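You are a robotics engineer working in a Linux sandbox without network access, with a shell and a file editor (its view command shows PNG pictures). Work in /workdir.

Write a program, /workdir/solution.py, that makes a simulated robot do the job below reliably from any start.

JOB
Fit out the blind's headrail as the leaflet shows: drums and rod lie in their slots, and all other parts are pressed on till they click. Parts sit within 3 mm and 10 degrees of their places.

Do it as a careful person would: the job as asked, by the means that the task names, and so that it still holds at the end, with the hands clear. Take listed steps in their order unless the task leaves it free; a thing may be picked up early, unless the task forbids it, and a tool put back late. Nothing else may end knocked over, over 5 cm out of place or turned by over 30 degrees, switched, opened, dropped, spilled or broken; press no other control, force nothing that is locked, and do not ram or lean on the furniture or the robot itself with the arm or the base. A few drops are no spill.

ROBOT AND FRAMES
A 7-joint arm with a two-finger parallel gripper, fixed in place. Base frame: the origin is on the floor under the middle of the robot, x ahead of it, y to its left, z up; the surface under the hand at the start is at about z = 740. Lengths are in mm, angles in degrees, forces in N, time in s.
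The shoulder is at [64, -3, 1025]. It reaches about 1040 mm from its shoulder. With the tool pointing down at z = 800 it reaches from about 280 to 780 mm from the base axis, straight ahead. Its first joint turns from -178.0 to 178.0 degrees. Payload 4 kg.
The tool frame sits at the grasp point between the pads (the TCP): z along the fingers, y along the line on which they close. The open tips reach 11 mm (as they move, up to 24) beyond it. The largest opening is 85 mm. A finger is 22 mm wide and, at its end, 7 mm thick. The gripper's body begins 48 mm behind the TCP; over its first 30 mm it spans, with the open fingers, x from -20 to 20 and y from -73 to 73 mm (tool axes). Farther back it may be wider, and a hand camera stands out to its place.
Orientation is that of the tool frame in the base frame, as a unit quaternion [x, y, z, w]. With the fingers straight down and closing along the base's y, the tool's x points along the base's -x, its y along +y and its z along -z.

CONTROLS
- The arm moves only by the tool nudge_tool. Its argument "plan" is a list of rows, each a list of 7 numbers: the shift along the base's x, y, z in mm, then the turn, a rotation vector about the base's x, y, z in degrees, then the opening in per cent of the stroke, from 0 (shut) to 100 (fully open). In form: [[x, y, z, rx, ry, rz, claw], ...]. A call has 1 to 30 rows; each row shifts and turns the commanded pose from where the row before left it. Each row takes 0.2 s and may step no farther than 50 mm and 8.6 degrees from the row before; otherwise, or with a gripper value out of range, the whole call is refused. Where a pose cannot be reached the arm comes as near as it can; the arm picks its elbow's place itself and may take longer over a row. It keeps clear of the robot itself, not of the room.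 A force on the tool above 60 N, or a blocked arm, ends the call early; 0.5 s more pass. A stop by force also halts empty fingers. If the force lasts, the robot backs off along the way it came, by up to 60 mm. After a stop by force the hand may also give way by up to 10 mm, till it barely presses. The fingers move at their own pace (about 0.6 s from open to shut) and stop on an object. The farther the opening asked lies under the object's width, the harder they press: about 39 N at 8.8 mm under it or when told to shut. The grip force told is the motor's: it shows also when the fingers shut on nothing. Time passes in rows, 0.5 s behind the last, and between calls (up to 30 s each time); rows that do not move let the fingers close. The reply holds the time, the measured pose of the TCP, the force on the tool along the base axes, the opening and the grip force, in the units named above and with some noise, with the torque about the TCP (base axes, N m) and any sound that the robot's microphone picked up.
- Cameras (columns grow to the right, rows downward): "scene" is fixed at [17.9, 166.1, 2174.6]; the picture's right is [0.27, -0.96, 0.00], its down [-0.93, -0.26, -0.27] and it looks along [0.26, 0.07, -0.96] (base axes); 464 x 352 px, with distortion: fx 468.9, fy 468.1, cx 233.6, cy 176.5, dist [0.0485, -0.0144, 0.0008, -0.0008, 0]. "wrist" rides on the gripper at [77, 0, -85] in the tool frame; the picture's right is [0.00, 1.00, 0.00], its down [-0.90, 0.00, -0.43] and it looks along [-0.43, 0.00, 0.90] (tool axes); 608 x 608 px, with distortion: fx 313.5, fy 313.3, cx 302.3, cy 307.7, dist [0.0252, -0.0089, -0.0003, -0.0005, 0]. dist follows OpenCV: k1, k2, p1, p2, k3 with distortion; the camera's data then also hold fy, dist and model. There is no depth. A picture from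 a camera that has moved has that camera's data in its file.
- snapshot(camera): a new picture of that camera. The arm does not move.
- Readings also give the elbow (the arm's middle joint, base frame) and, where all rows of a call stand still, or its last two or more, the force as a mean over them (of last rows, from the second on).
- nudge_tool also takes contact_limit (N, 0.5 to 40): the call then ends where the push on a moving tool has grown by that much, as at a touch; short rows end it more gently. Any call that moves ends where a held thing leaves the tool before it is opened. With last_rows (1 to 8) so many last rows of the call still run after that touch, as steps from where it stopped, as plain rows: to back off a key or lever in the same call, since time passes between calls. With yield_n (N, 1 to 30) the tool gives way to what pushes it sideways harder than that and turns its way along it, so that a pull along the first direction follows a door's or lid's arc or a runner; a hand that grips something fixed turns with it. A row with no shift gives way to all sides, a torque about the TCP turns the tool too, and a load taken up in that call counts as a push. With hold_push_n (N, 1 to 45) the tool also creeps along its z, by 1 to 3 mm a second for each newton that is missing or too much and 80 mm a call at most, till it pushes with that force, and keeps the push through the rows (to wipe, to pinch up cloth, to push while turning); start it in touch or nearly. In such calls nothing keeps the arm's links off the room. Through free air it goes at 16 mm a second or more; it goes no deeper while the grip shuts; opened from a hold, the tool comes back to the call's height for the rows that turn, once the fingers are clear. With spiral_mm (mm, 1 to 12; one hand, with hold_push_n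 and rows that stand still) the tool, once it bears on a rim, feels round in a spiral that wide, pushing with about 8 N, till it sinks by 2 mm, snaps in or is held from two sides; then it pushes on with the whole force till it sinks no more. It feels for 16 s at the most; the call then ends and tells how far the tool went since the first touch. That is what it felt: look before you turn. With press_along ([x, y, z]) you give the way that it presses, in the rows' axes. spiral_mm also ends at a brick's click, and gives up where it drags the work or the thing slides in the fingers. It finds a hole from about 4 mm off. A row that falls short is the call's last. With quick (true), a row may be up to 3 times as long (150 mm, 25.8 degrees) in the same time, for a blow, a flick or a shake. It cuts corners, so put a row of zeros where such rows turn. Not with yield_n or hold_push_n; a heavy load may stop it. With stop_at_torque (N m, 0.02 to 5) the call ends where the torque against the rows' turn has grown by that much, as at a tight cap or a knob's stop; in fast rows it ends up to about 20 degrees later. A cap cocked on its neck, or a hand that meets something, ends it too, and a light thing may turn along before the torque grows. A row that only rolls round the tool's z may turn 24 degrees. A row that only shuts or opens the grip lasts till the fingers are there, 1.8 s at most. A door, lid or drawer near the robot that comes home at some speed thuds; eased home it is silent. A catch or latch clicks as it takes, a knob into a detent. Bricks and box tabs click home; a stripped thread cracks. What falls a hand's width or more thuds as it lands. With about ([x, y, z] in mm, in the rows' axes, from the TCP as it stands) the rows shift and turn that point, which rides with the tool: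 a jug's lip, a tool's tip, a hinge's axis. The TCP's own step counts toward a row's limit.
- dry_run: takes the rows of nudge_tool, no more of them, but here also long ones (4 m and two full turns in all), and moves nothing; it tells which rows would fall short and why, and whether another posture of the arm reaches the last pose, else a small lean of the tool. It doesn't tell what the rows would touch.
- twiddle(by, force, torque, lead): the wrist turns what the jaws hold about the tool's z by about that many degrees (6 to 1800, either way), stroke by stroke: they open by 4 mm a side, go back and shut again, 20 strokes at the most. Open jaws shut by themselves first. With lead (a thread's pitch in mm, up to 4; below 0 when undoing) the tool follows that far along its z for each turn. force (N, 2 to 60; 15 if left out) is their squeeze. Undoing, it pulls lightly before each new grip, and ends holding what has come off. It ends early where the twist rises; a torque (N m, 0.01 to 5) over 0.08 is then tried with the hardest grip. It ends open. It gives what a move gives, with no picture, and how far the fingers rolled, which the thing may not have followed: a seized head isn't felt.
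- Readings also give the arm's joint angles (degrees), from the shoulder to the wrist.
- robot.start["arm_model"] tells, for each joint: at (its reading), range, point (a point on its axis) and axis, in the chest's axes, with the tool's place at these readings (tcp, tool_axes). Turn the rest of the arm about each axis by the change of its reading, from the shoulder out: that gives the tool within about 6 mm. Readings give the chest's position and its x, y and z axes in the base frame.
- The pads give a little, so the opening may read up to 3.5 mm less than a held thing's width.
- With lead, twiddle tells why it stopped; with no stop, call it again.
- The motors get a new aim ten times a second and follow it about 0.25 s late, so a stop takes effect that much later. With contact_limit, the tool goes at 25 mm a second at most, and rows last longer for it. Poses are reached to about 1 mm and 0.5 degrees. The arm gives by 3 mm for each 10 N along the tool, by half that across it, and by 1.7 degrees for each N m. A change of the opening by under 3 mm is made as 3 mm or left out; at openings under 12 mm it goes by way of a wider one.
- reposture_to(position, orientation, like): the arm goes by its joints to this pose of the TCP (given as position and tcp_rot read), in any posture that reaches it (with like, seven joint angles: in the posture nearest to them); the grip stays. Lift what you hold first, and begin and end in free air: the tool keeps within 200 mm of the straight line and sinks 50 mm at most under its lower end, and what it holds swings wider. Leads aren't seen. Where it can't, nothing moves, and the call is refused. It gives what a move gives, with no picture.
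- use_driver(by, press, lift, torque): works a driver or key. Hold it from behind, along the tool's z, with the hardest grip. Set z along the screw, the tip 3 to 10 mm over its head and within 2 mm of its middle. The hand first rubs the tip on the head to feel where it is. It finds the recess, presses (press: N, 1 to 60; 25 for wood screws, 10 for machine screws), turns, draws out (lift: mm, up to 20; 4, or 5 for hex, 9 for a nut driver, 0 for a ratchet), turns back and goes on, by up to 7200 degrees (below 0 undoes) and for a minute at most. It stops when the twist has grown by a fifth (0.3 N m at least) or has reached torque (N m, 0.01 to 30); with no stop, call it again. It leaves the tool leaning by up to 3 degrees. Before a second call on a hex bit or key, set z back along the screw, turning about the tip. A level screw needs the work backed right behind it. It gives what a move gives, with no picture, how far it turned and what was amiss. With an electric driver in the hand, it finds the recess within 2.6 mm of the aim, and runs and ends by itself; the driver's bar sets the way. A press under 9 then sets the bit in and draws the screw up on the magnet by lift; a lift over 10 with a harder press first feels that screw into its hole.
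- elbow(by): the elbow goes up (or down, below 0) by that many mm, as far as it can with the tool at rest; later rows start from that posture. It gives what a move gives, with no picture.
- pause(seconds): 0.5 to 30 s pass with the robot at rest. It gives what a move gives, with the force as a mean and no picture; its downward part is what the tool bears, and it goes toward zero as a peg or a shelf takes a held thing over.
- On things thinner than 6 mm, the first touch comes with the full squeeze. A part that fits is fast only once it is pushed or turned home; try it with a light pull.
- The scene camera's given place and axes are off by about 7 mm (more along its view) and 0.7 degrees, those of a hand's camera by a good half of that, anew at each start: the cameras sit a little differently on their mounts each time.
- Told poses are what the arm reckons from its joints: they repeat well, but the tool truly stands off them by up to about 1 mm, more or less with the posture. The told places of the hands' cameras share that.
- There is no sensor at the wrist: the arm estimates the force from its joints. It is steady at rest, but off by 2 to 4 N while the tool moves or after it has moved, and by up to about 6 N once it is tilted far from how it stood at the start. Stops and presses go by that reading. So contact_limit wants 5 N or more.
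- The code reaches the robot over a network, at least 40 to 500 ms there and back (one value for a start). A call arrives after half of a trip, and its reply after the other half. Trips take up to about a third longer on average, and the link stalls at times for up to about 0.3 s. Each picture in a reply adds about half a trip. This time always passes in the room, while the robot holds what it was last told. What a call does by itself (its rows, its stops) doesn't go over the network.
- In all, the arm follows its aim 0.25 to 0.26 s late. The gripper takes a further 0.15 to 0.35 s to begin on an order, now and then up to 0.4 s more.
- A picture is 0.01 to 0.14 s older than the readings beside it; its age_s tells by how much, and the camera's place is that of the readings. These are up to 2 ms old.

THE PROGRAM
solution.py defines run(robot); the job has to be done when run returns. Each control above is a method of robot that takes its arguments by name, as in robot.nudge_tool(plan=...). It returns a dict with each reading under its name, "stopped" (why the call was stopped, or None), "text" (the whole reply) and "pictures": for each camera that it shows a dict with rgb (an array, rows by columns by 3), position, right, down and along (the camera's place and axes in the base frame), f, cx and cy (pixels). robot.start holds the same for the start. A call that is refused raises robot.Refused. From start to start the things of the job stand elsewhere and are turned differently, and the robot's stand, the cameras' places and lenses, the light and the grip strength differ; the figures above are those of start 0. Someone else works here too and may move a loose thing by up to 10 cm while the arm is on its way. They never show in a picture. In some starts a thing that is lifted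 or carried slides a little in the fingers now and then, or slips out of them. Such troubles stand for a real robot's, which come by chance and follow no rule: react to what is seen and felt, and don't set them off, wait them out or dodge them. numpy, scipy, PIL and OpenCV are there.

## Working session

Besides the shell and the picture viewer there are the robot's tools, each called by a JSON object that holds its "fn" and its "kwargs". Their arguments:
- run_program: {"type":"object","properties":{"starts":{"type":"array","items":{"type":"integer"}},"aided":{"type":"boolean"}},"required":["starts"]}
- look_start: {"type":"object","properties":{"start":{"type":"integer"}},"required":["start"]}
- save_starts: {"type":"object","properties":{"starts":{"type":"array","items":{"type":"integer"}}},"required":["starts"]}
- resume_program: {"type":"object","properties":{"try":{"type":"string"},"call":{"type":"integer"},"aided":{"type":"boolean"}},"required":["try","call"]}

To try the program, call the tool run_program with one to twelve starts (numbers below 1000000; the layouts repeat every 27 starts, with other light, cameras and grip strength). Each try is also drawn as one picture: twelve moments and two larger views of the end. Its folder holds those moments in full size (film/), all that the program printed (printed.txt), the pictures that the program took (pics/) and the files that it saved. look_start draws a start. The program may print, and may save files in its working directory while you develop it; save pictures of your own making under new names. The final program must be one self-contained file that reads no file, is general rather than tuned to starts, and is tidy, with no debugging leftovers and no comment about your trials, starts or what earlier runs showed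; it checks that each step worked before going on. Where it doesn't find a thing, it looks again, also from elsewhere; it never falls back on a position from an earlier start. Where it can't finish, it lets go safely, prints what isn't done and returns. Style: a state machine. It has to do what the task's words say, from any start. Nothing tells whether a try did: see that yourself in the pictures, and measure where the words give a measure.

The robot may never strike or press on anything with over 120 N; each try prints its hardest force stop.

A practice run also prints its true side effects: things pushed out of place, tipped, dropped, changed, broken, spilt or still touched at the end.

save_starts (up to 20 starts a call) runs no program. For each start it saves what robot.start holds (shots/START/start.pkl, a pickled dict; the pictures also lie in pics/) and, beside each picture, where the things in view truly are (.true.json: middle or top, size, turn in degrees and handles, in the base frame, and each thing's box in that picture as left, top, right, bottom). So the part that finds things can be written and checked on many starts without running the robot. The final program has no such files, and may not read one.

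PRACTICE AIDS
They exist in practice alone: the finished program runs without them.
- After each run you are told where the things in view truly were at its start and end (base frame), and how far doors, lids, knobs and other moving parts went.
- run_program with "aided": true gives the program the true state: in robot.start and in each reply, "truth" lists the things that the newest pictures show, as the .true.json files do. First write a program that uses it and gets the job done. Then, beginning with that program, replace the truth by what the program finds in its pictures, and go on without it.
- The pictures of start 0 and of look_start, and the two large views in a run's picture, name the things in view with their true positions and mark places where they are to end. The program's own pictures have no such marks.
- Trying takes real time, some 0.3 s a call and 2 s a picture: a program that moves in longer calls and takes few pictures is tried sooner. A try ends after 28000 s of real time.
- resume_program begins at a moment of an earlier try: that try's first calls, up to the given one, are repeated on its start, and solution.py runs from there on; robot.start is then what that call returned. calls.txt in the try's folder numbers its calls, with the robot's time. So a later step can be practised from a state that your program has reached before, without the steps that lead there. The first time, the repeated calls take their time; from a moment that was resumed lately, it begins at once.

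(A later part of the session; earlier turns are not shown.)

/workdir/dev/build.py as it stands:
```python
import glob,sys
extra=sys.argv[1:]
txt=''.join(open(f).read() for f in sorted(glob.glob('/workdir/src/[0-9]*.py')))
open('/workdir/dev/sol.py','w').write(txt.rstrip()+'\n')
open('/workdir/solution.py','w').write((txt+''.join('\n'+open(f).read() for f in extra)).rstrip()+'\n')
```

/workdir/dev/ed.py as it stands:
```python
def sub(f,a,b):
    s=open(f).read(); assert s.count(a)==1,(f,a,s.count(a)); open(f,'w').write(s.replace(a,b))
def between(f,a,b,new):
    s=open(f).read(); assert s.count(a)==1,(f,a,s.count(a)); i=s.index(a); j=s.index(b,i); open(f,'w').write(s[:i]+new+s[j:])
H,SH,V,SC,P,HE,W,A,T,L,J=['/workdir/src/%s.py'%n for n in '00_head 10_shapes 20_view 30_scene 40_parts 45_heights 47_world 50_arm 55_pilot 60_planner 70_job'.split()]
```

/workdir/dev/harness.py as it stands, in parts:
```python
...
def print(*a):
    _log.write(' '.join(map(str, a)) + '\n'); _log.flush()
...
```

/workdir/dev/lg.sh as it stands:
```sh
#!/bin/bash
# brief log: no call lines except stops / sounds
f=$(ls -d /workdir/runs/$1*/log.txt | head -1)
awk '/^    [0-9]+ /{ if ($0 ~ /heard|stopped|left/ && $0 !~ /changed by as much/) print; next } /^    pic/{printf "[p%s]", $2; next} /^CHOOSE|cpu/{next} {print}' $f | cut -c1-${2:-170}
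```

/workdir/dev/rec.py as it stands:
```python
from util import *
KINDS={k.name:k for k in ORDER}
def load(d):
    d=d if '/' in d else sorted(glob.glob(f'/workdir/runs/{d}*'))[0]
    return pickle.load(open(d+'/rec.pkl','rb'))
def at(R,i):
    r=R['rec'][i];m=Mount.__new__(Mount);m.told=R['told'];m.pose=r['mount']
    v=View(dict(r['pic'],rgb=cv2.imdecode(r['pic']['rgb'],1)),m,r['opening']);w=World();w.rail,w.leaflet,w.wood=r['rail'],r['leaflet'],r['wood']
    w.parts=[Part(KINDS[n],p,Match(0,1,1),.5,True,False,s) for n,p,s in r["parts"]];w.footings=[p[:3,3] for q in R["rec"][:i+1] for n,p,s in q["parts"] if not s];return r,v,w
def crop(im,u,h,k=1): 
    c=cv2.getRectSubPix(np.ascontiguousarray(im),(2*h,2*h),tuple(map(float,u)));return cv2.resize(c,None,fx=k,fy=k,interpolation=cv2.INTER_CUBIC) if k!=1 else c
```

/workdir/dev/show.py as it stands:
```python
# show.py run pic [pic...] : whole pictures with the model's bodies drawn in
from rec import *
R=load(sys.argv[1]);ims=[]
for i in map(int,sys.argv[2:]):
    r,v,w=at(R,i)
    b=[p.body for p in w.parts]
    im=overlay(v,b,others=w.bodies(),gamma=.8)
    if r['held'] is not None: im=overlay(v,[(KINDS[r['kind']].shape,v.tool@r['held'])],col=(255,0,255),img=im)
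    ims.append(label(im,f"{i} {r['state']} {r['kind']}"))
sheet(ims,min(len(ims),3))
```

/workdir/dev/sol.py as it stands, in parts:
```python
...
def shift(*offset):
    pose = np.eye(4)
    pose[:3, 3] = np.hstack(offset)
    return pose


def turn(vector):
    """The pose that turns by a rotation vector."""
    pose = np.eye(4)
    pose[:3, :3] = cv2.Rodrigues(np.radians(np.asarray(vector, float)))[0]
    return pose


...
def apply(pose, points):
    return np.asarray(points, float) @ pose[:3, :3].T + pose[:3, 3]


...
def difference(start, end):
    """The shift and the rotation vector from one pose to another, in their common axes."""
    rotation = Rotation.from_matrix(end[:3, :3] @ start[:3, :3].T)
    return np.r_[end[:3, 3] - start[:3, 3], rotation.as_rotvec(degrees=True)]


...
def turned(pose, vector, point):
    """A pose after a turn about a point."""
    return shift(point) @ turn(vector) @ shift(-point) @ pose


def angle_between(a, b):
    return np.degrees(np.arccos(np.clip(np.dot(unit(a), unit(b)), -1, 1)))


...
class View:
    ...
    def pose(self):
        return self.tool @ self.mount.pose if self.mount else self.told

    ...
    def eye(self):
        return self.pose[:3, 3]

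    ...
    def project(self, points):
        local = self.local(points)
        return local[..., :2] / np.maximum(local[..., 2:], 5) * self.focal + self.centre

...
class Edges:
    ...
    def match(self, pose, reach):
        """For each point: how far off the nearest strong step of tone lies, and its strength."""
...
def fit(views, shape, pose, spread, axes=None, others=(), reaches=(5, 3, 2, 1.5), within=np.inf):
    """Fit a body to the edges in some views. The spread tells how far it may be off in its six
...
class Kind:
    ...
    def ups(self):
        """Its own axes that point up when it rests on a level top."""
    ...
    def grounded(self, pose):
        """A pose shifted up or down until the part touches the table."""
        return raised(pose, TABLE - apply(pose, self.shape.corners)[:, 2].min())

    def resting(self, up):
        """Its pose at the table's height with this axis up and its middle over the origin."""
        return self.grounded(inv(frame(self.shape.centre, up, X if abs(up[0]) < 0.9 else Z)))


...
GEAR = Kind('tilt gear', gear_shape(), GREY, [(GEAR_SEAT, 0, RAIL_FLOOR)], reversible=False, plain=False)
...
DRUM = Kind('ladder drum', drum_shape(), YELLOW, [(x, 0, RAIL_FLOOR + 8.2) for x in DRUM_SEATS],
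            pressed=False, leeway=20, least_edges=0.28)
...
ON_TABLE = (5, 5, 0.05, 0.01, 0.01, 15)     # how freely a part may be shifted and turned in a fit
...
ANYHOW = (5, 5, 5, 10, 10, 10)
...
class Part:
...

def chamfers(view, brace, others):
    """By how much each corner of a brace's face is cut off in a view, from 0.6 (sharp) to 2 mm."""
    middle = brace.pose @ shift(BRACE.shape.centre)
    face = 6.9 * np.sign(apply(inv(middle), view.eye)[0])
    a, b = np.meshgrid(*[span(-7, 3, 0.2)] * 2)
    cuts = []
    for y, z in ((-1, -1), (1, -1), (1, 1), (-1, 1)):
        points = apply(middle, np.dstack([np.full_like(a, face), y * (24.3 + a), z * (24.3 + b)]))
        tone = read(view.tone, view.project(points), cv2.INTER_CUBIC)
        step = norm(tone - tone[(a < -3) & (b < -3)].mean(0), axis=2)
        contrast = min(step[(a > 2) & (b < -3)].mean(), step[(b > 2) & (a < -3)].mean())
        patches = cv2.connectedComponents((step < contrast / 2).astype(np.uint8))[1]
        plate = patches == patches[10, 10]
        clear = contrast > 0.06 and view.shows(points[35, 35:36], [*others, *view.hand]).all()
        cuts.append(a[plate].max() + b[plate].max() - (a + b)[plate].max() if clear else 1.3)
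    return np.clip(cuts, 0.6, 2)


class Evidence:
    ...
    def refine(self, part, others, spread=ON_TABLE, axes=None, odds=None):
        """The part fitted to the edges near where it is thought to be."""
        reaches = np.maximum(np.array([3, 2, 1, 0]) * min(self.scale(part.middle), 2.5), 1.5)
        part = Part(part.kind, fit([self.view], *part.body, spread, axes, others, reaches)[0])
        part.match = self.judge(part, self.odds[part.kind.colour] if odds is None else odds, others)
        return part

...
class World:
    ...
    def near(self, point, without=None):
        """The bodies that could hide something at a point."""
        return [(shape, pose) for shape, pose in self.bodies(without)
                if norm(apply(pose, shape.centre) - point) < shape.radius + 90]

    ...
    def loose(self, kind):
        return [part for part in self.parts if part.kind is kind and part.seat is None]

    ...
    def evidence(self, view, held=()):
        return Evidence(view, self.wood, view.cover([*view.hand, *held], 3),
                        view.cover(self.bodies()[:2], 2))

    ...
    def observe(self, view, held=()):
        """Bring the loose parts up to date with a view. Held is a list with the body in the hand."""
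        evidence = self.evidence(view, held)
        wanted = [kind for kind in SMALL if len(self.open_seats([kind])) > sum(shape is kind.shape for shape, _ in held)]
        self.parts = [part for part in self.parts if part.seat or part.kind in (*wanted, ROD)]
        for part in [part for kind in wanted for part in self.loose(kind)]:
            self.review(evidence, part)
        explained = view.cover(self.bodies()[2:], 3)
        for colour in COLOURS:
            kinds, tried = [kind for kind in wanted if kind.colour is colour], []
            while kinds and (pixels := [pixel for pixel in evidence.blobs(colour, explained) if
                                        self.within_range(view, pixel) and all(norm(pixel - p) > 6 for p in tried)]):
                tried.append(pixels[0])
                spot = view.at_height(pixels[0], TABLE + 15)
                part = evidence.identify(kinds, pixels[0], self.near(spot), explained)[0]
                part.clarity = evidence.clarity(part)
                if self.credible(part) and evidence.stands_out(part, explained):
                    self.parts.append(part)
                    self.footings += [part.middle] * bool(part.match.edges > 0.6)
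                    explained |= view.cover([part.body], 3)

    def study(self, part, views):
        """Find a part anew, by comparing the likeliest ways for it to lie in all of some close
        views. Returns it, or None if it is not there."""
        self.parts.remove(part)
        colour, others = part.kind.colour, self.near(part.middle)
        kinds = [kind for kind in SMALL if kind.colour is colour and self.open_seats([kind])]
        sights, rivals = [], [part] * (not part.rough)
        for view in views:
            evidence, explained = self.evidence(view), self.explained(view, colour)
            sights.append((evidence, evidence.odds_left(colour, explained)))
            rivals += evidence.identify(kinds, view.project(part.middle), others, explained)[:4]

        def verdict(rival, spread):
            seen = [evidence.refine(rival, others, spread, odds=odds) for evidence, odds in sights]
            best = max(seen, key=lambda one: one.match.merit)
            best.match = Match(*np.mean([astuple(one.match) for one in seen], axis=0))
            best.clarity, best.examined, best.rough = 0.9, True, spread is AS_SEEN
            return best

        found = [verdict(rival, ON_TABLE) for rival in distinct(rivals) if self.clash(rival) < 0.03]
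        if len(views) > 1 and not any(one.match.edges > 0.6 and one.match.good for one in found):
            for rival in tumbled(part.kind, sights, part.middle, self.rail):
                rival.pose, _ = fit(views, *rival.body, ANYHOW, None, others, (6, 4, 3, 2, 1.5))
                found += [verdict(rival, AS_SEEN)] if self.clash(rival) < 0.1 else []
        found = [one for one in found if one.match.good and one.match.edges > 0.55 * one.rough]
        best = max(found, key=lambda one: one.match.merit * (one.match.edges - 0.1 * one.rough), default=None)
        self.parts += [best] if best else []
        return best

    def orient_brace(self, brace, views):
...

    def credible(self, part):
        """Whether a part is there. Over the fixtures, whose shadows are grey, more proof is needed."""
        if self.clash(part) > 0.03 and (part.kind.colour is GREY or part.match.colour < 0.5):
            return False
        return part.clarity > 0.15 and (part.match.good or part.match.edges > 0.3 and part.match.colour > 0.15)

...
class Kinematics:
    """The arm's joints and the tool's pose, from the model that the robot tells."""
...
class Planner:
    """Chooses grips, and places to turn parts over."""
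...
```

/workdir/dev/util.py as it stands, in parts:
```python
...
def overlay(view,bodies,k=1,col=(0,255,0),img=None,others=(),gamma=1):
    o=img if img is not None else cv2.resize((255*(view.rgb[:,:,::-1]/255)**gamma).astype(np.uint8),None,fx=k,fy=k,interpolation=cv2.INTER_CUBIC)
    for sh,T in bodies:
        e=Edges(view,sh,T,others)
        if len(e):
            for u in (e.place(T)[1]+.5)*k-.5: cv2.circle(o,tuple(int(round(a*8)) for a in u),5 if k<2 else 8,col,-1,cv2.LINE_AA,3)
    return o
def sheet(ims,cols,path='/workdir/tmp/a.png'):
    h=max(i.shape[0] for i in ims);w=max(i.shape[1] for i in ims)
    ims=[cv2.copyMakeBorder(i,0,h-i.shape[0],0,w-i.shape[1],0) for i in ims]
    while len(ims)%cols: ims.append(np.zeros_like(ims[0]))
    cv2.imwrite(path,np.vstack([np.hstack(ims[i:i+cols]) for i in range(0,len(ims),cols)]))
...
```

```bash
cd /workdir/dev; ./lg.sh 023_start133 | awk '/tilt gear/{p=1} p' | head -70
```

```text
EXAMINE t=316 tilt gear (-222, 0, 18)
[p27][p28]  study True tilt gear  at [-322.5 47.7 15.8] up [1.0 0.0 -0.0] was [1.0 0.0 -0.0] moved 1.6 edges 0.74 colour 0.82
APPROACH t=330 tilt gear (-222, 0, 18)
[p29]  plan table axis [0.0 1.0 0.0] lean 25>65 tip [-7.7 0.0 16.6] w49.0 slack 16 flat edges 0.60 path 14
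GRASP t=344 tilt gear (-222, 0, 18)
CARRY t=356 tilt gear (-222, 0, 18)
[p30]  track [-1.4 0.2 1.5 -0.2 0.1 -0.3] edges 0.72 colour 0.22
SET_DOWN t=362 tilt gear (-222, 0, 18)
[p31]EXAMINE t=374 tilt gear (-222, 0, 18)
[p32][p33]  study True tilt gear rough at [-351.1 74.1 21.1] up [-0.0 0.0 1.0] was [-0.0 0.0 1.0] moved 2.9 edges 0.72 colour 0.30
APPROACH t=392 tilt gear (-222, 0, 18)
[p34]  plan table axis [1.0 0.0 0.0] lean 0>0 tip [0.0 -0.0 10.1] w29.9 slack 16 flat edges 0.68 path 4
GRASP t=432 tilt gear (-222, 0, 18)
CARRY t=444 tilt gear (-222, 0, 18)
[p35]  track [-0.2 0.1 -0.5 -0.3 0.4 -0.0] edges 0.75 colour 0.53
SET_DOWN t=445 tilt gear (-222, 0, 18)
[p36]EXAMINE t=458 tilt gear (-222, 0, 18)
[p37][p38]  study True tilt gear rough at [-354.7 77.3 21.0] up [-0.0 0.0 1.0] was [-0.0 -0.0 1.0] moved 3.1 edges 0.72 colour 0.20
APPROACH t=477 tilt gear (-222, 0, 18)
[p39]  plan table axis [1.0 0.0 0.0] lean 0>0 tip [0.0 -0.0 10.1] w29.9 slack 16 flat edges 0.66 path 4
GRASP t=517 tilt gear (-222, 0, 18)
CARRY t=528 tilt gear (-222, 0, 18)
[p40]  track [0.3 0.0 -0.7 -0.0 0.3 -0.0] edges 0.72 colour 0.53
SET_DOWN t=530 tilt gear (-222, 0, 18)
[p41]EXAMINE t=542 tilt gear (-222, 0, 18)
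[p42][p43]  study True tilt gear rough at [-351.0 75.0 21.0] up [-0.0 0.0 1.0] was [-0.0 -0.0 1.0] moved 3.1 edges 0.72 colour 0.27
APPROACH t=559 tilt gear (-222, 0, 18)
[p44]  plan table axis [1.0 0.0 0.0] lean 0>0 tip [0.0 -0.0 10.1] w29.9 slack 16 flat edges 0.68 path 4
GRASP t=599 tilt gear (-222, 0, 18)
CARRY t=611 tilt gear (-222, 0, 18)
[p45]  track [-0.4 0.1 -0.7 -0.1 0.4 -0.1] edges 0.75 colour 0.52
SET_DOWN t=612 tilt gear (-222, 0, 18)
[p46]EXAMINE t=624 tilt gear (-222, 0, 18)
[p47][p48]  study True tilt gear rough at [-350.9 75.1 21.0] up [-0.0 0.0 1.0] was [-0.0 -0.0 1.0] moved 3.0 edges 0.72 colour 0.32
APPROACH t=641 tilt gear (-222, 0, 18)
[p49]  plan table axis [1.0 0.0 0.0] lean 0>0 tip [0.0 -0.0 10.1] w29.9 slack 16 flat edges 0.65 path 4
GRASP t=681 tilt gear (-222, 0, 18)
CARRY t=693 tilt gear (-222, 0, 18)
[p50]  track [-0.2 0.1 -1.4 -0.3 0.5 0.1] edges 0.76 colour 0.53
SET_DOWN t=695 tilt gear (-222, 0, 18)
[p51]EXAMINE t=707 tilt gear (-222, 0, 18)
[p52][p53]  study True tilt gear rough at [-349.6 74.2 21.1] up [-0.0 0.0 1.0] was [-0.0 -0.0 1.0] moved 2.9 edges 0.74 colour 0.23
APPROACH t=724 tilt gear (-222, 0, 18)
[p54]  plan table axis [1.0 0.0 0.0] lean 1>0 tip [0.0 -0.0 10.1] w29.9 slack 16 flat edges 0.66 path 4
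GRASP t=764 tilt gear (-222, 0, 18)
CARRY t=775 tilt gear (-222, 0, 18)
[p55]  track [-0.5 0.0 -0.8 0.1 -0.1 -0.1] edges 0.73 colour 0.53
SET_DOWN t=777 tilt gear (-222, 0, 18)
[p56]tilt gear: it has been set down again and again
RECOVER t=789 tilt gear (-222, 0, 18)
EXAMINE t=790 tilt gear (-222, 0, 18)
[p57][p58]  study True tilt gear rough at [-350.6 74.9 21.3] up [-0.0 0.0 1.0] was [-0.0 -0.0 1.0] moved 2.7 edges 0.72 colour 0.37
APPROACH t=801 tilt gear (-222, 0, 18)
[p59]  plan table axis [1.0 0.0 0.0] lean 0>0 tip [0.0 -0.0 10.1] w29.9 slack 16 flat edges 0.68 path 4
GRASP t=841 tilt gear (-222, 0, 18)
CARRY t=852 tilt gear (-222, 0, 18)
[p60]  track [-0.8 0.1 -1.0 -0.1 0.4 -0.0] edges 0.73 colour 0.52
SET_DOWN t=854 tilt gear (-222, 0, 18)
[p61]tilt gear: it has been set down again and again
RECOVER t=866 tilt gear (-222, 0, 18)
EXAMINE t=867 tilt gear (-222, 0, 18)
[p62][p63]  study True tilt gear rough at [-351.7 75.8 21.6] up [0.0 0.0 1.0] was [-0.0 -0.0 1.0] moved 3.0 edges 0.71 colour 0.28
APPROACH t=886 tilt gear (-222, 0, 18)
[p64]  plan table axis [-1.0 -0.0 0.0] lean 0>0 tip [0.0 -0.0 10.1] w29.9 slack 16 flat edges 0.71 path 4
GRASP t=930 tilt gear (-222, 0, 18)
CARRY t=942 tilt gear (-222, 0, 18)
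[p65]  track [-0.7 0.0 -0.4 0.3 -0.2 0.1] edges 0.69 colour 0.33
SET_DOWN t=943 tilt gear (-222, 0, 18)
[p66]tilt gear: it has been set down again and again
RECOVER t=955 tilt gear (-222, 0, 18)
```

```bash
cd /workdir/dev; export OMP_NUM_THREADS=1; cat > t52.py <<'E'
from rec import *
R=load('023_start133'); ims=[]
r=R['rec'][40]; print('mount',difference(np.eye(4),inv(R['told'])@r['mount']),'rail z',r['rail'][2],r['rail'][:3,3])
for i in (36,37,38,39):
    r,v,w=at(R,i); t=[t for t in r['truth'] if 'gear' in t['name']][0]; p=w.loose(GEAR)[0]
    T=shift(t['centre'])@turn(Z*t['yaw'])@shift(-GEAR.shape.centre)
    print(t['centre'],t['yaw'],p.middle,np.degrees(np.arctan2(p.pose[1,0],p.pose[0,0])),v.eye)
    ev=w.evidence(v); q=ev.refine(Part(GEAR,GEAR.grounded(p.pose)),w.near(p.middle,p)); print('  table',q.middle,q.match)
    f=ev.refine(Part(GEAR,p.pose),w.near(p.middle,p),ANYHOW); print('  free',f.middle,f.up,f.match)
    u=v.project(p.middle)
    ims.append(np.vstack([crop(overlay(v,[(GEAR.shape,X_)],k=3,gamma=.7),u*3,200) for X_ in (q.pose,f.pose)]))
sheet(ims,4)
E
python3 t52.py
```

```text
mount [-7.69  1.38 -4.03 -0.03  0.14 -0.41] rail z [  0.    0.    1.  739.3] [494.7  -80.35 739.3 ]
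[572.0, 275.0, 763.0] 160.0 [570.5  270.34 763.  ] 160.0 [550.25 194.59 934.52]
  table [571.17 270.55 763.  ] Match(merit=np.float64(210.572416892763), edges=np.float64(0.38529091119993314), colour=np.float64(0.286098402908857), shading=np.float64(0.2148971275906119))
  free [572.63 274.31 757.85] [ 0.01 -0.05  1.  ] Match(merit=np.float64(349.3427689069729), edges=np.float64(0.4622002469439677), colour=np.float64(0.39090585170603276), shading=np.float64(0.41582109226610015))
[572.0, 275.0, 763.0] 160.0 [572.57 273.37 762.97] 159.74516263185262 [637.39 309.61 930.95]
  table [571.6  274.75 762.98] Match(merit=np.float64(538.2217999409111), edges=np.float64(0.552334519853387), colour=np.float64(0.07361398608291159), shading=np.float64(1.0537104516422426))
  free [570.86 274.15 760.08] [-0.01  0.    1.  ] Match(merit=np.float64(646.0250702347195), edges=np.float64(0.7417301075260772), colour=np.float64(0.10794714467342932), shading=np.float64(1.0759975374790993))
[572.0, 275.0, 763.0] 160.0 [572.57 273.37 762.97] 159.74516263185262 [479.56 253.34 922.48]
  table [570.63 273.75 762.98] Match(merit=np.float64(607.6582305833249), edges=np.float64(0.5269308674252385), colour=np.float64(0.2482928515934404), shading=np.float64(0.8753580455215447))
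  free [571.99 274.39 759.97] [-0.01  0.    1.  ] Match(merit=np.float64(732.5383653516826), edges=np.float64(0.7007056014384422), colour=np.float64(0.2965658311623342), shading=np.float64(0.917752495291823))
[572.0, 275.0, 763.0] 160.0 [571.91 274.36 760.11] 160.23205404592392 [551.76 199.94 923.65]
  table [572.43 273.53 763.19] Match(merit=np.float64(436.9678211414857), edges=np.float64(0.564781314754334), colour=np.float64(0.3309252511669956), shading=np.float64(0.6289732393937051))
  free [572.48 274.64 760.81] [-0.  0.  1.] Match(merit=np.float64(499.33946861211234), edges=np.float64(0.6656068267282457), colour=np.float64(0.37324104827824195), shading=np.float64(0.6503762267477606))
```

View /workdir/tmp/a.png

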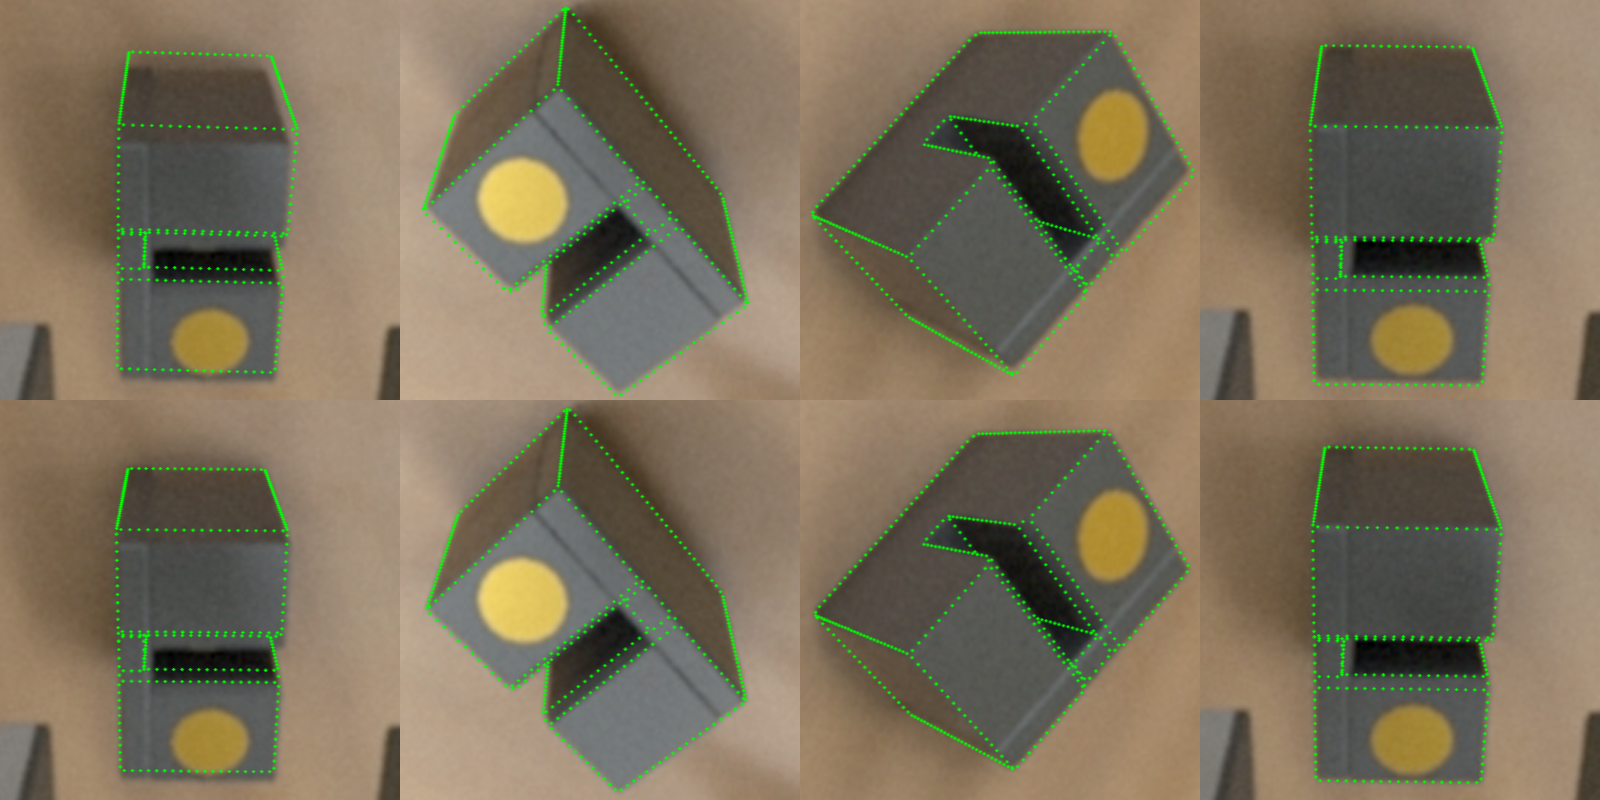

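```bash
cd /workdir/dev; export OMP_NUM_THREADS=1; cat > t53.py <<'E'
from rec import *
# free fit of examined parts against the truth: depth error along the line of sight
for run in sys.argv[1:]:
    R=load(run); out={}
    for i,r in enumerate(R['rec']):
        if r['state']=='approach' and r['kind']!='tilt rod':
            r,v,w=at(R,i); ps=w.loose(KINDS[r['kind']])
            if not ps: continue
            p=min(ps,key=lambda p:norm((p.middle-v.tool[:3,3])[:2]))
            if len(out.get(r['kind'],[]))>=2: continue
            pose=p.kind.grounded(p.pose); vs=[at(R,k)[1] for k in (i-2,i-1) if R['rec'][k]['state']=='examine']
            if not vs: continue
            dz=[]
            for v in vs:
                a=fit([v],p.kind.shape,pose,ON_TABLE,None,w.near(p.middle,p))[0]
                f=fit([v],p.kind.shape,a,(5,5,5,.01,.01,5),None,w.near(p.middle,p))[0]; dz.append(f[2,3]-pose[2,3])
            out.setdefault(r['kind'],[]).append(round(float(np.mean(dz)),1))
    print(run[-3:],'rail z %.1f'%R['rec'][-1]['rail'][2,3],{k[-5:]:v for k,v in out.items()})
E
python3 t53.py 022_start12{2,3,4,5,6,7,8,9} 023_start{130,131,132,133,134,114}
```

```text
122 rail z 739.7 {'radle': [0.0, -0.8], ' gear': [-0.9, -0.4], ' lock': [-0.9, -0.7], ' drum': [-0.4, -0.2], ' clip': [0.3, -0.8], 'brace': [-0.1, -0.3], ' hook': [-0.5, -0.6]}
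123 rail z 740.1 {'radle': [-0.1, -0.1], ' gear': [-0.6, -0.3], ' lock': [-0.6, -0.8], ' drum': [0.6, 0.4], ' clip': [0.9, -0.1], 'brace': [0.7, -0.1], ' hook': [-0.8, -1.4]}
124 rail z 740.0 {'radle': [0.5, -0.1], ' gear': [-0.0, -0.2], ' lock': [-0.6, -0.8], ' drum': [0.4, 0.8], ' clip': [0.1, 0.1], 'brace': [0.4, 0.5], ' hook': [0.4, 0.1]}
125 rail z 740.1 {'radle': [1.2, 0.4], ' gear': [0.5, 0.3], ' lock': [0.4, -0.6], ' drum': [1.0, 1.1], ' clip': [0.5, -0.1], 'brace': [0.6, 0.7], ' hook': [-0.1, -0.3]}
126 rail z 739.3 {'radle': [-0.5, -0.5], ' gear': [-0.5, -0.4], ' lock': [-1.7, -1.0], ' drum': [0.1, -0.2], ' clip': [-0.2, 0.1], 'brace': [-0.7, -1.6], ' hook': [-0.1, -1.2]}
127 rail z 739.5 {'radle': [-0.9, -0.8], ' gear': [-1.2, -2.0], ' lock': [-0.9, -2.0], ' drum': [0.1, 1.0], ' clip': [-0.3, -0.1], 'brace': [0.5, 0.2], ' hook': [-0.3, -1.5]}
128 rail z 740.1 {'radle': [-0.3, -0.4], ' gear': [-0.6, -0.6], ' lock': [-0.7, -1.4], ' drum': [1.4, 1.4], ' clip': [1.0, 1.1], 'brace': [0.6, -2.1], ' hook': [0.7, -0.3]}
129 rail z 739.7 {'radle': [0.1, -0.3], ' gear': [0.2, -0.6], ' lock': [-1.1, -0.7], ' drum': [0.2, 0.4], ' clip': [-0.3, 0.3], 'brace': [-0.0, -0.7], ' hook': [0.4, -0.0]}
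130 rail z 739.7 {'radle': [-0.1, -0.4], ' gear': [-0.3, -0.3], ' lock': [-0.5, -1.4], ' drum': [0.5, 0.4], ' clip': [-0.3, -0.3], 'brace': [0.0, 0.1], ' hook': [-0.5, -0.7]}
131 rail z 739.4 {'radle': [-0.2, -0.3], ' gear': [0.3, -0.8], ' lock': [-0.7, -1.0], ' drum': [-0.0, 0.2]}
132 rail z 739.7 {'radle': [-0.8, -0.7], ' gear': [-0.7, -1.9], ' lock': [-1.1, -1.5], ' drum': [0.8, 0.3], ' clip': [-0.4, -0.2], 'brace': [0.5, 0.1], ' hook': [-0.3, -0.7]}
133 rail z 739.3 {'radle': [-0.6, -1.7], ' gear': [-1.4, -3.2]}
134 rail z 739.4 {'radle': [-0.3, -0.7], ' gear': [-0.5, -1.0], ' lock': [-1.1, -1.5], ' drum': [0.3, -0.4], ' clip': [-0.5, -0.2], 'brace': [-0.1, -0.8], ' hook': [-0.2, 0.1]}
114 rail z 739.0 {'radle': [-0.8, -0.9], ' gear': [-1.1, -2.0], ' lock': [-0.9, -1.9], ' drum': [0.0, -0.3], ' clip': [-0.6, -0.9], 'brace': [-0.4, -0.6], ' hook': [-1.2, -1.3]}
```

```bash
cd /workdir/runs/023_start133; awk '/GRASP t=432/{p=1} p{print; if(++n>26) exit}' log.txt | cut -c1-170; cd ../../dev; cat > t54.py <<'E'
from rec import *
for run in sys.argv[1:]:
    R=load(run); out=[]
    for i,r in enumerate(R['rec']):
        if r['state']=='set_down' and r['truth']:
            r,v,w=at(R,i); p=w.parts[-1]; ts=[t for t in r['truth'] if t['name']==p.kind.name]
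            if ts: out.append(round(float(min(norm((t['centre']-p.middle)[:2]) for t in ts)),1))
    print(run[-3:],out)
E
python3 t54.py 023_start{130,131,132,133,134,114}
```

```text
GRASP t=432 tilt gear (-222, 0, 18)
    161 [2.1 -1.3 0.0 0.2 -0.2 -0.7] c54 -> [569.6 270.7 835.4] F[-0.8 -1.0 1.9] o46.5 
    162 [-0.1 0.1 -24.2 -0.0 0.1 -0.0] c54 -> [569.6 270.7 811.4] F[-0.6 -1.8 2.0] o46.5 
    163 [-0.1 0.1 -40.1 -0.0 0.1 -0.0] c54 -> [569.4 270.8 771.9] F[-0.7 -0.3 2.8] o46.5 
    164 [0.0 0.0 0.0 0.0 0.0 0.0] c0 -> [569.5 270.8 771.8] F[-0.7 -0.3 2.7] o30.0 
    165 [0.0 0.0 3.0 0.0 0.0 0.0] c0 -> [569.2 270.7 774.4] F[-0.5 -0.4 0.8] o30.0 
    166 [0.0 0.0 3.0 0.0 0.0 0.0] c0 -> [569.7 271.0 777.8] F[-0.5 0.0 1.8] o30.0 
    167 [0.0 0.0 73.4 0.0 0.0 0.0] c0 -> [569.3 270.6 852.0] F[0.4 -0.6 0.6] o30.0 
CARRY t=444 tilt gear (-222, 0, 18)
    168 [0.2 -0.4 -0.5 0.3 0.3 0.5] c0 -> [569.3 270.1 850.4] F[-0.6 -0.2 0.0] o30.0 
    pic 35
  track [-0.2 0.1 -0.5 -0.3 0.4 -0.0] edges 0.75 colour 0.53
SET_DOWN t=445 tilt gear (-222, 0, 18)
    170 [0.1 0.1 0.0 0.0 -0.0 0.0] c0 -> [569.3 270.2 850.6] F[-0.4 -0.3 0.1] o30.0 
    171 [0.1 0.1 -70.7 0.0 -0.0 0.0] c0 -> [570.3 270.4 788.4] F[-0.1 -0.7 2.8] o30.0 stopped in row 15: the force on the tool changed by as much as was asked; the comman
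    172 [0.0 0.0 0.0 0.0 0.0 0.0] c0 -> [570.5 270.3 788.4] F[-0.1 -0.5 2.5] o30.0 
    173 [0.0 0.0 0.0 0.0 0.0 0.0] c54 -> [570.5 270.3 788.4] F[0.1 -0.6 2.3] o46.0 
    174 [0.0 0.0 10.0 0.0 0.0 0.0] c54 -> [570.1 270.0 797.8] F[0.2 -1.3 0.8] o46.0 
    175 [0.0 0.0 47.5 0.0 0.0 0.0] c54 -> [569.3 270.1 846.4] F[-0.8 0.1 0.2] o46.0 
    pic 36
CHOOSE t=458 tilt gear (-222, 0, 18)
EXAMINE t=458 tilt gear (-222, 0, 18)
    177 [-9.8 -9.2 13.0 0.3 -7.1 -133.8] c54 -> [561.0 262.2 857.8] F[-0.8 1.0 1.9] o46.0 
    178 [-6.4 -6.0 8.5 -5.1 1.6 -87.7] c54 -> [555.6 256.0 865.2] F[0.2 -1.8 2.3] o46.0 
    pic 37
    180 [5.5 -47.5 -16.9 5.0 -29.4 93.7] c54 -> [561.0 209.7 849.4] F[-2.6 -0.1 -1.4] o46.0 
    pic 38
130 [0.7, 0.4, 0.7, 0.6, 0.3, 0.4, 1.0, 0.8, 0.4, 0.5, 0.3, 0.2, 0.9, 1.2, 336.7]
131 [0.9, 0.1, 0.4]
132 [0.4, 0.6, 0.9, 0.1, 0.4, 1.2, 0.3, 0.3, 0.5, 0.5, 0.2, 0.1, 1.0]
133 [0.8, 4.9, 0.5, 0.5, 0.6, 1.1, 0.4, 1.4, 2.1, 1.2, 1.6, 0.7, 0.5, 1.1, 1.4, 1.4, 0.6, 0.9, 1.5]
134 [0.5, 0.4, 0.4, 0.2, 0.6, 0.6, 0.7, 0.4, 0.3, 1.4, 0.5, 5.6, 0.8, 322.9]
114 [1.2, 0.7, 0.6, 0.9, 2.7, 2.0, 1.8, 1.2, 0.6, 1.0, 0.7, 1.0, 401.6]
```

```bash
cd /workdir/dev && export OMP_NUM_THREADS=1 && cat > e2.py <<'E'
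from ed import *
sub(P,'''    def resting(self, up):
''','''    def settled(self, pose):
        """The pose at rest on the table if another is nearly that, else None."""
        up = pose[:3, :3] @ self.ups[np.argmax(self.ups @ pose[2, :3])]
        rest = self.grounded(turned(pose, np.degrees(np.cross(up, Z)), apply(pose, self.shape.centre)))
        return rest if angle_between(up, Z) < 4 and abs(rest[2, 3] - pose[2, 3]) < 5 else None

    def resting(self, up):
''')
sub(W,'''        found = [one for one in found if one.match.good and one.match.edges > 0.55 * one.rough]
        best = max(found, key=lambda one: one.match.merit * (one.match.edges - 0.1 * one.rough), default=None)
        self.parts += [best] if best else []
        return best
''','''        found = [one for one in found if one.match.good and one.match.edges > 0.55 * one.rough and self.is_new(one)]
        if not found:
            return None
        best = max(found, key=lambda one: one.match.merit * (one.match.edges - 0.1 * one.rough))
        if best.rough and (rest := best.kind.settled(best.pose)) is not None:
            best.pose, best.rough = fit(views, best.kind.shape, rest, ON_TABLE, None, others)[0], False
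        self.parts.append(best)
        return best
''')
sub(W,'''    def credible(self, part):
''','''    def is_new(self, part):
        return all(norm(other.middle - part.middle) > 9 for other in self.parts if other.kind is part.kind)

    def credible(self, part):
''')
sub(W,'if self.credible(part) and evidence.stands_out','if self.is_new(part) and self.credible(part) and evidence.stands_out')
E
python3 e2.py && cd .. && python3 dev/build.py dev/harness.py && cd dev && cat > t55.py <<'E'
from rec import *
R=load('023_start131')
for i,r in enumerate(R['rec'][:58]):
    ds=[apply(inv(r['rail']),apply(p,DRUM.shape.centre)).round() for n,p,s in r['parts'] if n=='ladder drum' and not s]
    near=[d for d in ds if norm(d[:2]-[-70,57])<25]
    print(i,r['state'][:5],len(ds),len(near),end=' | ')
r,v,w=at(R,55); pl=Planner(w,Kinematics(R['start'])); print([(p.kind.name,apply(inv(w.rail),p.middle).round()) for p in w.parts if norm(apply(inv(w.rail),p.middle)[:2]-[-70,57])<80])
E
python3 t55.py; python3 show.py 023_start131 54 55 56
```

```text
0 find_ 0 0 | 1 surve 0 0 | 2 surve 0 0 | 3 surve 0 0 | 4 surve 0 0 | 5 surve 0 0 | 6 surve 0 0 | 7 surve 0 0 | 8 surve 0 0 | 9 exami 4 2 | 10 exami 4 2 | 11 appro 4 2 | 12 carry 4 2 | 13 set_d 4 2 | 14 exami 4 2 | 15 exami 4 2 | 16 appro 4 2 | 17 carry 4 2 | 18 line_ 4 2 | 19 verif 4 2 | 20 exami 4 2 | 21 exami 4 2 | 22 appro 4 2 | 23 carry 4 2 | 24 line_ 4 2 | 25 verif 4 2 | 26 exami 4 2 | 27 exami 4 2 | 28 appro 4 2 | 29 carry 4 2 | 30 line_ 4 2 | 31 verif 4 2 | 32 exami 4 2 | 33 exami 4 2 | 34 appro 4 2 | 35 carry 4 2 | 36 set_d 4 2 | 37 exami 4 2 | 38 exami 4 2 | 39 appro 4 2 | 40 carry 4 2 | 41 line_ 4 2 | 42 verif 4 2 | 43 exami 4 2 | 44 exami 4 2 | 45 appro 4 2 | 46 carry 4 2 | 47 set_d 4 2 | 48 exami 4 2 | 49 exami 4 2 | 50 appro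 4 2 | 51 carry 4 2 | 52 line_ 4 2 | 53 verif 4 2 | 54 exami 4 2 | 55 exami 4 2 | 56 exami 4 2 | 57 exami 4 2 | [('ladder drum', array([-70.,  57.,  14.])), ('ladder drum', array([-70.,  57.,  14.]))]
```

View /workdir/tmp/a.png

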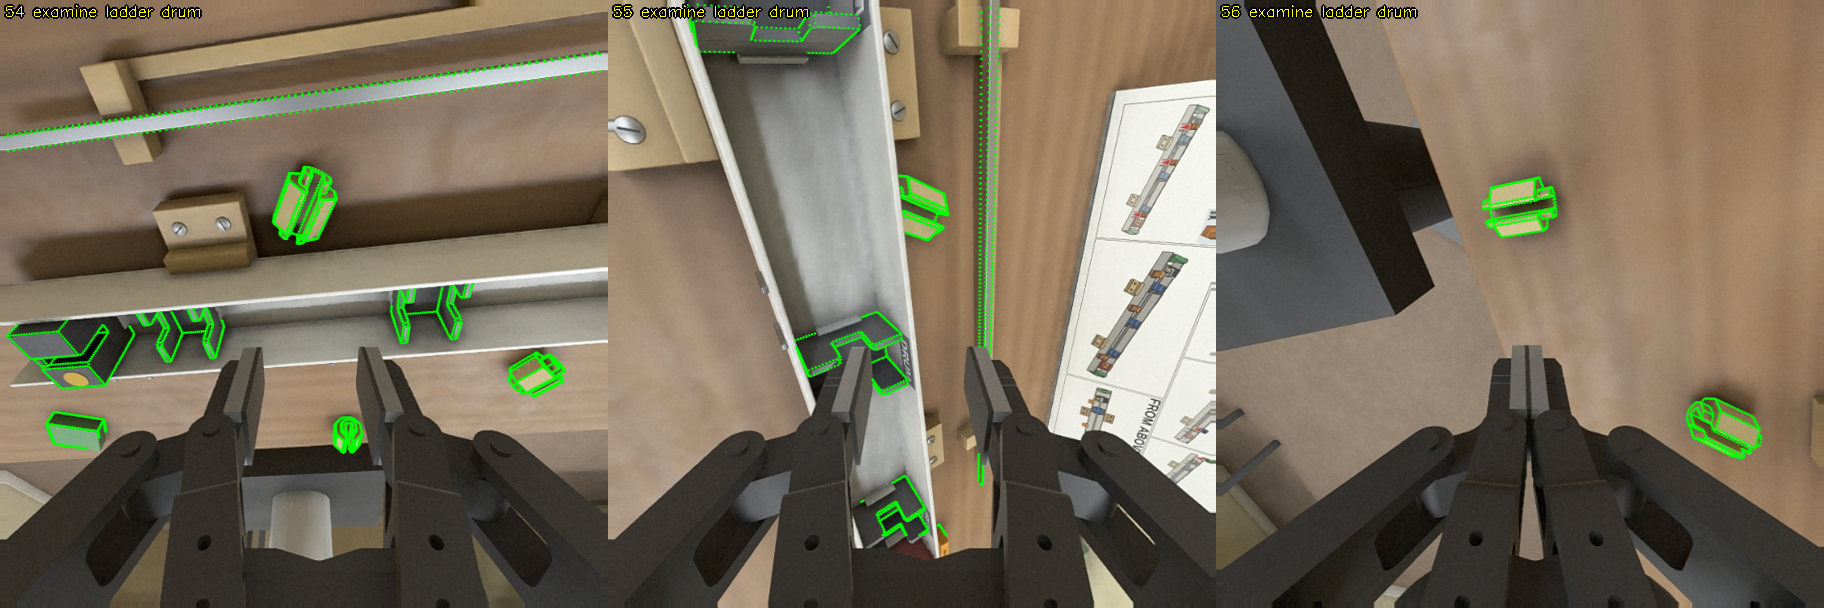

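```bash
cd /workdir/dev && export OMP_NUM_THREADS=1; sed -n 1076,1100p ../runs/023_start114/log.txt | cut -c1-170; for s in 130 132 134 114; do ./lg.sh 023_start$s | grep -A9 "VERIFY.*rod" | head -9 | cut -c1-110; done; grep -h chamfers ../runs/023*/log.txt | tr '\n' ' ' | sed 's/chamfers//g' | cut -c1-1500; python3 show.py 023_start114 147 148 150
```

```text
CHOOSE t=1589 valance hook (-195, -26.8, 38.8)
APPROACH t=1589 valance hook (-195, -26.8, 38.8)
    733 [0.0 0.0 0.0 0.0 0.0 0.0] c22 -> [615.5 133.0 839.9] F[-0.8 0.6 -0.3] o20.0 
    734 repo -> [660.3 103.0 1026.0] F[0.6 -0.4 -1.6] o20.0 
    735 repo -> [622.4 -84.3 917.8] F[0.2 -0.5 -0.3] o20.0 
    736 repo -> [571.5 59.2 886.8] F[-0.1 -1.4 -0.9] o20.0 
    737 repo -> [630.2 176.2 1044.1] F[0.8 1.1 -1.4] o20.0 
    738 repo -> [641.9 165.7 846.4] F[0.6 1.0 0.0] o20.0 
    pic 147
  plan table axis [0.0 -1.0 -0.0] lean 65>25 tip [0.7 0.0 24.2] w9.8 slack 9 flat edges 0.85 path 11
GRASP t=1609 valance hook (-195, -26.8, 38.8)
    740 [0.0 0.0 0.0 0.0 0.0 0.0] c22 -> [641.8 165.6 846.7] F[0.6 0.9 -0.1] o20.0 
    741 [-0.2 -0.0 -17.9 -0.0 0.1 -0.0] c22 -> [640.8 165.8 828.3] F[0.1 1.2 -0.7] o20.0 
    742 [0.1 -0.1 -68.1 -0.1 -0.1 -0.0] c22 -> [641.4 164.6 798.6] F[1.5 -0.4 0.3] o20.0 stopped in row 11: the force on the tool changed by as much as was asked; the com
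valance hook: the fingers met something on their way down
RECOVER t=1615 valance hook (-195, -26.8, 38.8)
    743 [0.0 0.0 48.2 0.0 0.0 0.0] c22 -> [640.9 165.6 845.7] F[2.0 2.5 -2.1] o20.0 
CHOOSE t=1616 valance hook (-195, -26.8, 38.8)
EXAMINE t=1616 valance hook (-195, -26.8, 38.8)
    744 [81.8 65.2 8.1 -62.1 18.3 -22.9] c22 -> [722.3 230.3 853.5] F[-0.8 -0.5 -1.0] o20.0 
    pic 148
    746 [-7.0 -22.0 -13.0 -1.4 -28.9 49.7] c22 -> [715.5 208.2 840.3] F[-1.3 0.5 -0.2] o20.0 
    pic 149
  study True valance hook  at [305.5 177.0 11.0] up [1.0 -0.0 -0.0] was [1.0 -0.0 -0.0] moved 1.4 edges 0.83 colour 0.97
CHOOSE t=1624 valance hook (-195, -26.8, 38.8)
VERIFY t=939 tilt rod (-12.5, 0, 36.5)
[p89][p90]  verify [0.2 0.2 -0.1 -0.0 -0.0 0.0] support 0.85 132
  verify [-0.7 1.0 -0.3 -0.0 -0.0 0.0] support 0.77 156
  verify [-1.1 -1.1 -0.9 0.2 0.2 -0.1] support 0.53 127
  verify [0.3 0.4 0.3 0.3 0.3 -0.1] support 0.48 181
  verify [-0.1 -0.1 -0.1 -0.1 -0.1 0.1] support 0.40 131
  verify [-0.5 -0.7 -0.7 0.0 0.0 -0.0] support 0.34 216
  verify [0.8 -1.3 -0.5 0.1 0.1 -0.0] support 0.22 178
  verify [-0.3 -0.4 -0.3 -0.3 -0.3 0.2] support 0.40 171
VERIFY t=886 tilt rod (-12.5, 0, 36.5)
[p83][p84]  verify [0.2 0.2 0.1 0.1 0.1 -0.0] support 0.75 158
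  verify [-0.8 0.9 -0.4 0.0 0.0 0.0] support 0.81 151
  verify [-0.8 -0.8 -0.6 0.3 0.3 -0.1] support 0.45 163
  verify [-0.0 0.7 0.3 0.4 0.4 -0.2] support 0.47 168
  verify [-0.1 -0.1 0.1 -0.0 -0.0 0.0] support 0.42 169
  verify [0.1 0.2 0.3 -0.1 -0.1 0.0] support 0.21 186
  verify [0.5 -0.6 -0.2 0.0 0.0 -0.0] support 0.21 223
  verify [-0.1 -0.3 -0.2 -0.1 -0.1 0.0] support 0.35 141
VERIFY t=903 tilt rod (-12.5, 0, 36.5)
[p78][p79]  verify [0.5 0.0 0.6 0.1 -0.0 -0.0] support 0.80 203
  verify [0.5 0.2 -0.1 -0.0 -0.0 0.0] support 0.89 152
  verify [-0.4 -0.0 -0.3 0.3 0.0 -0.1] support 0.59 199
  verify [-0.1 -0.4 -0.3 0.2 0.0 -0.1] support 0.40 168
  verify [-0.7 -0.1 -0.4 0.3 -0.0 -0.1] support 0.46 209
  verify [0.2 0.0 0.1 -0.0 -0.0 0.0] support 0.23 187
  verify [-0.8 0.1 -0.7 0.2 0.0 -0.1] support 0.38 250
  verify [-0.1 -0.5 0.0 -0.2 -0.0 0.1] support 0.39 147
VERIFY t=808 tilt rod (-12.5, 0, 36.5)
[p76][p77]  verify [0.1 0.1 -0.0 -0.1 -0.1 0.0] support 0.83 158
  verify [0.0 0.8 0.0 0.0 0.0 0.0] support 0.89 146
  verify [-0.9 -1.0 -0.7 0.1 0.1 -0.1] support 0.49 159
  verify [0.4 -0.4 0.0 0.1 0.1 -0.1] support 0.44 165
  verify [-0.2 -0.3 -0.3 -0.1 -0.1 0.1] support 0.44 167
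  verify [-0.2 -0.0 -0.1 0.1 0.1 -0.0] support 0.23 183
  verify [0.1 -0.1 -0.1 0.0 0.0 -0.0] support 0.26 223
  verify [0.6 -0.7 0.0 -0.2 -0.2 0.1] support 0.38 144
   [2.0 1.8 0.6 0.6]    [1.3 1.3 1.2 1.2]    [2.0 2.0 0.6 0.6]    [1.6 1.8 0.6 0.6]    [2.0 1.8 1.0 0.8]    [2.0 1.8 0.6 0.6]    [0.8 1.2 1.4 1.8]    [0.6 0.8 2.0 2.0]    [1.6 1.8 0.6 1.0]    [2.0 2.0 1.0 0.8]    [2.0 2.0 0.6 0.6]    [0.6 1.0 1.4 1.8]    [0.8 1.0 2.0 1.8]    [2.0 2.0 0.6 0.6]    [1.6 2.0 0.8 0.8]    [1.8 2.0 0.8 0.8]    [1.8 2.0 1.0 0.6]    [2.0 2.0 1.0 0.8]    [2.0 2.0 0.6 0.6]    [2.0 1.8 1.2 0.6]    [1.8 2.0 1.0 0.6]    [2.0 2.0 0.8 0.6]    [2.0 1.2 1.2 0.6]    [1.8 2.0 0.6 0.8]    [1.8 2.0 0.6 0.6]    [1.8 2.0 0.6 0.6]    [1.8 2.0 0.8 0.6]    [2.0 1.8 0.6 0.6] 
```

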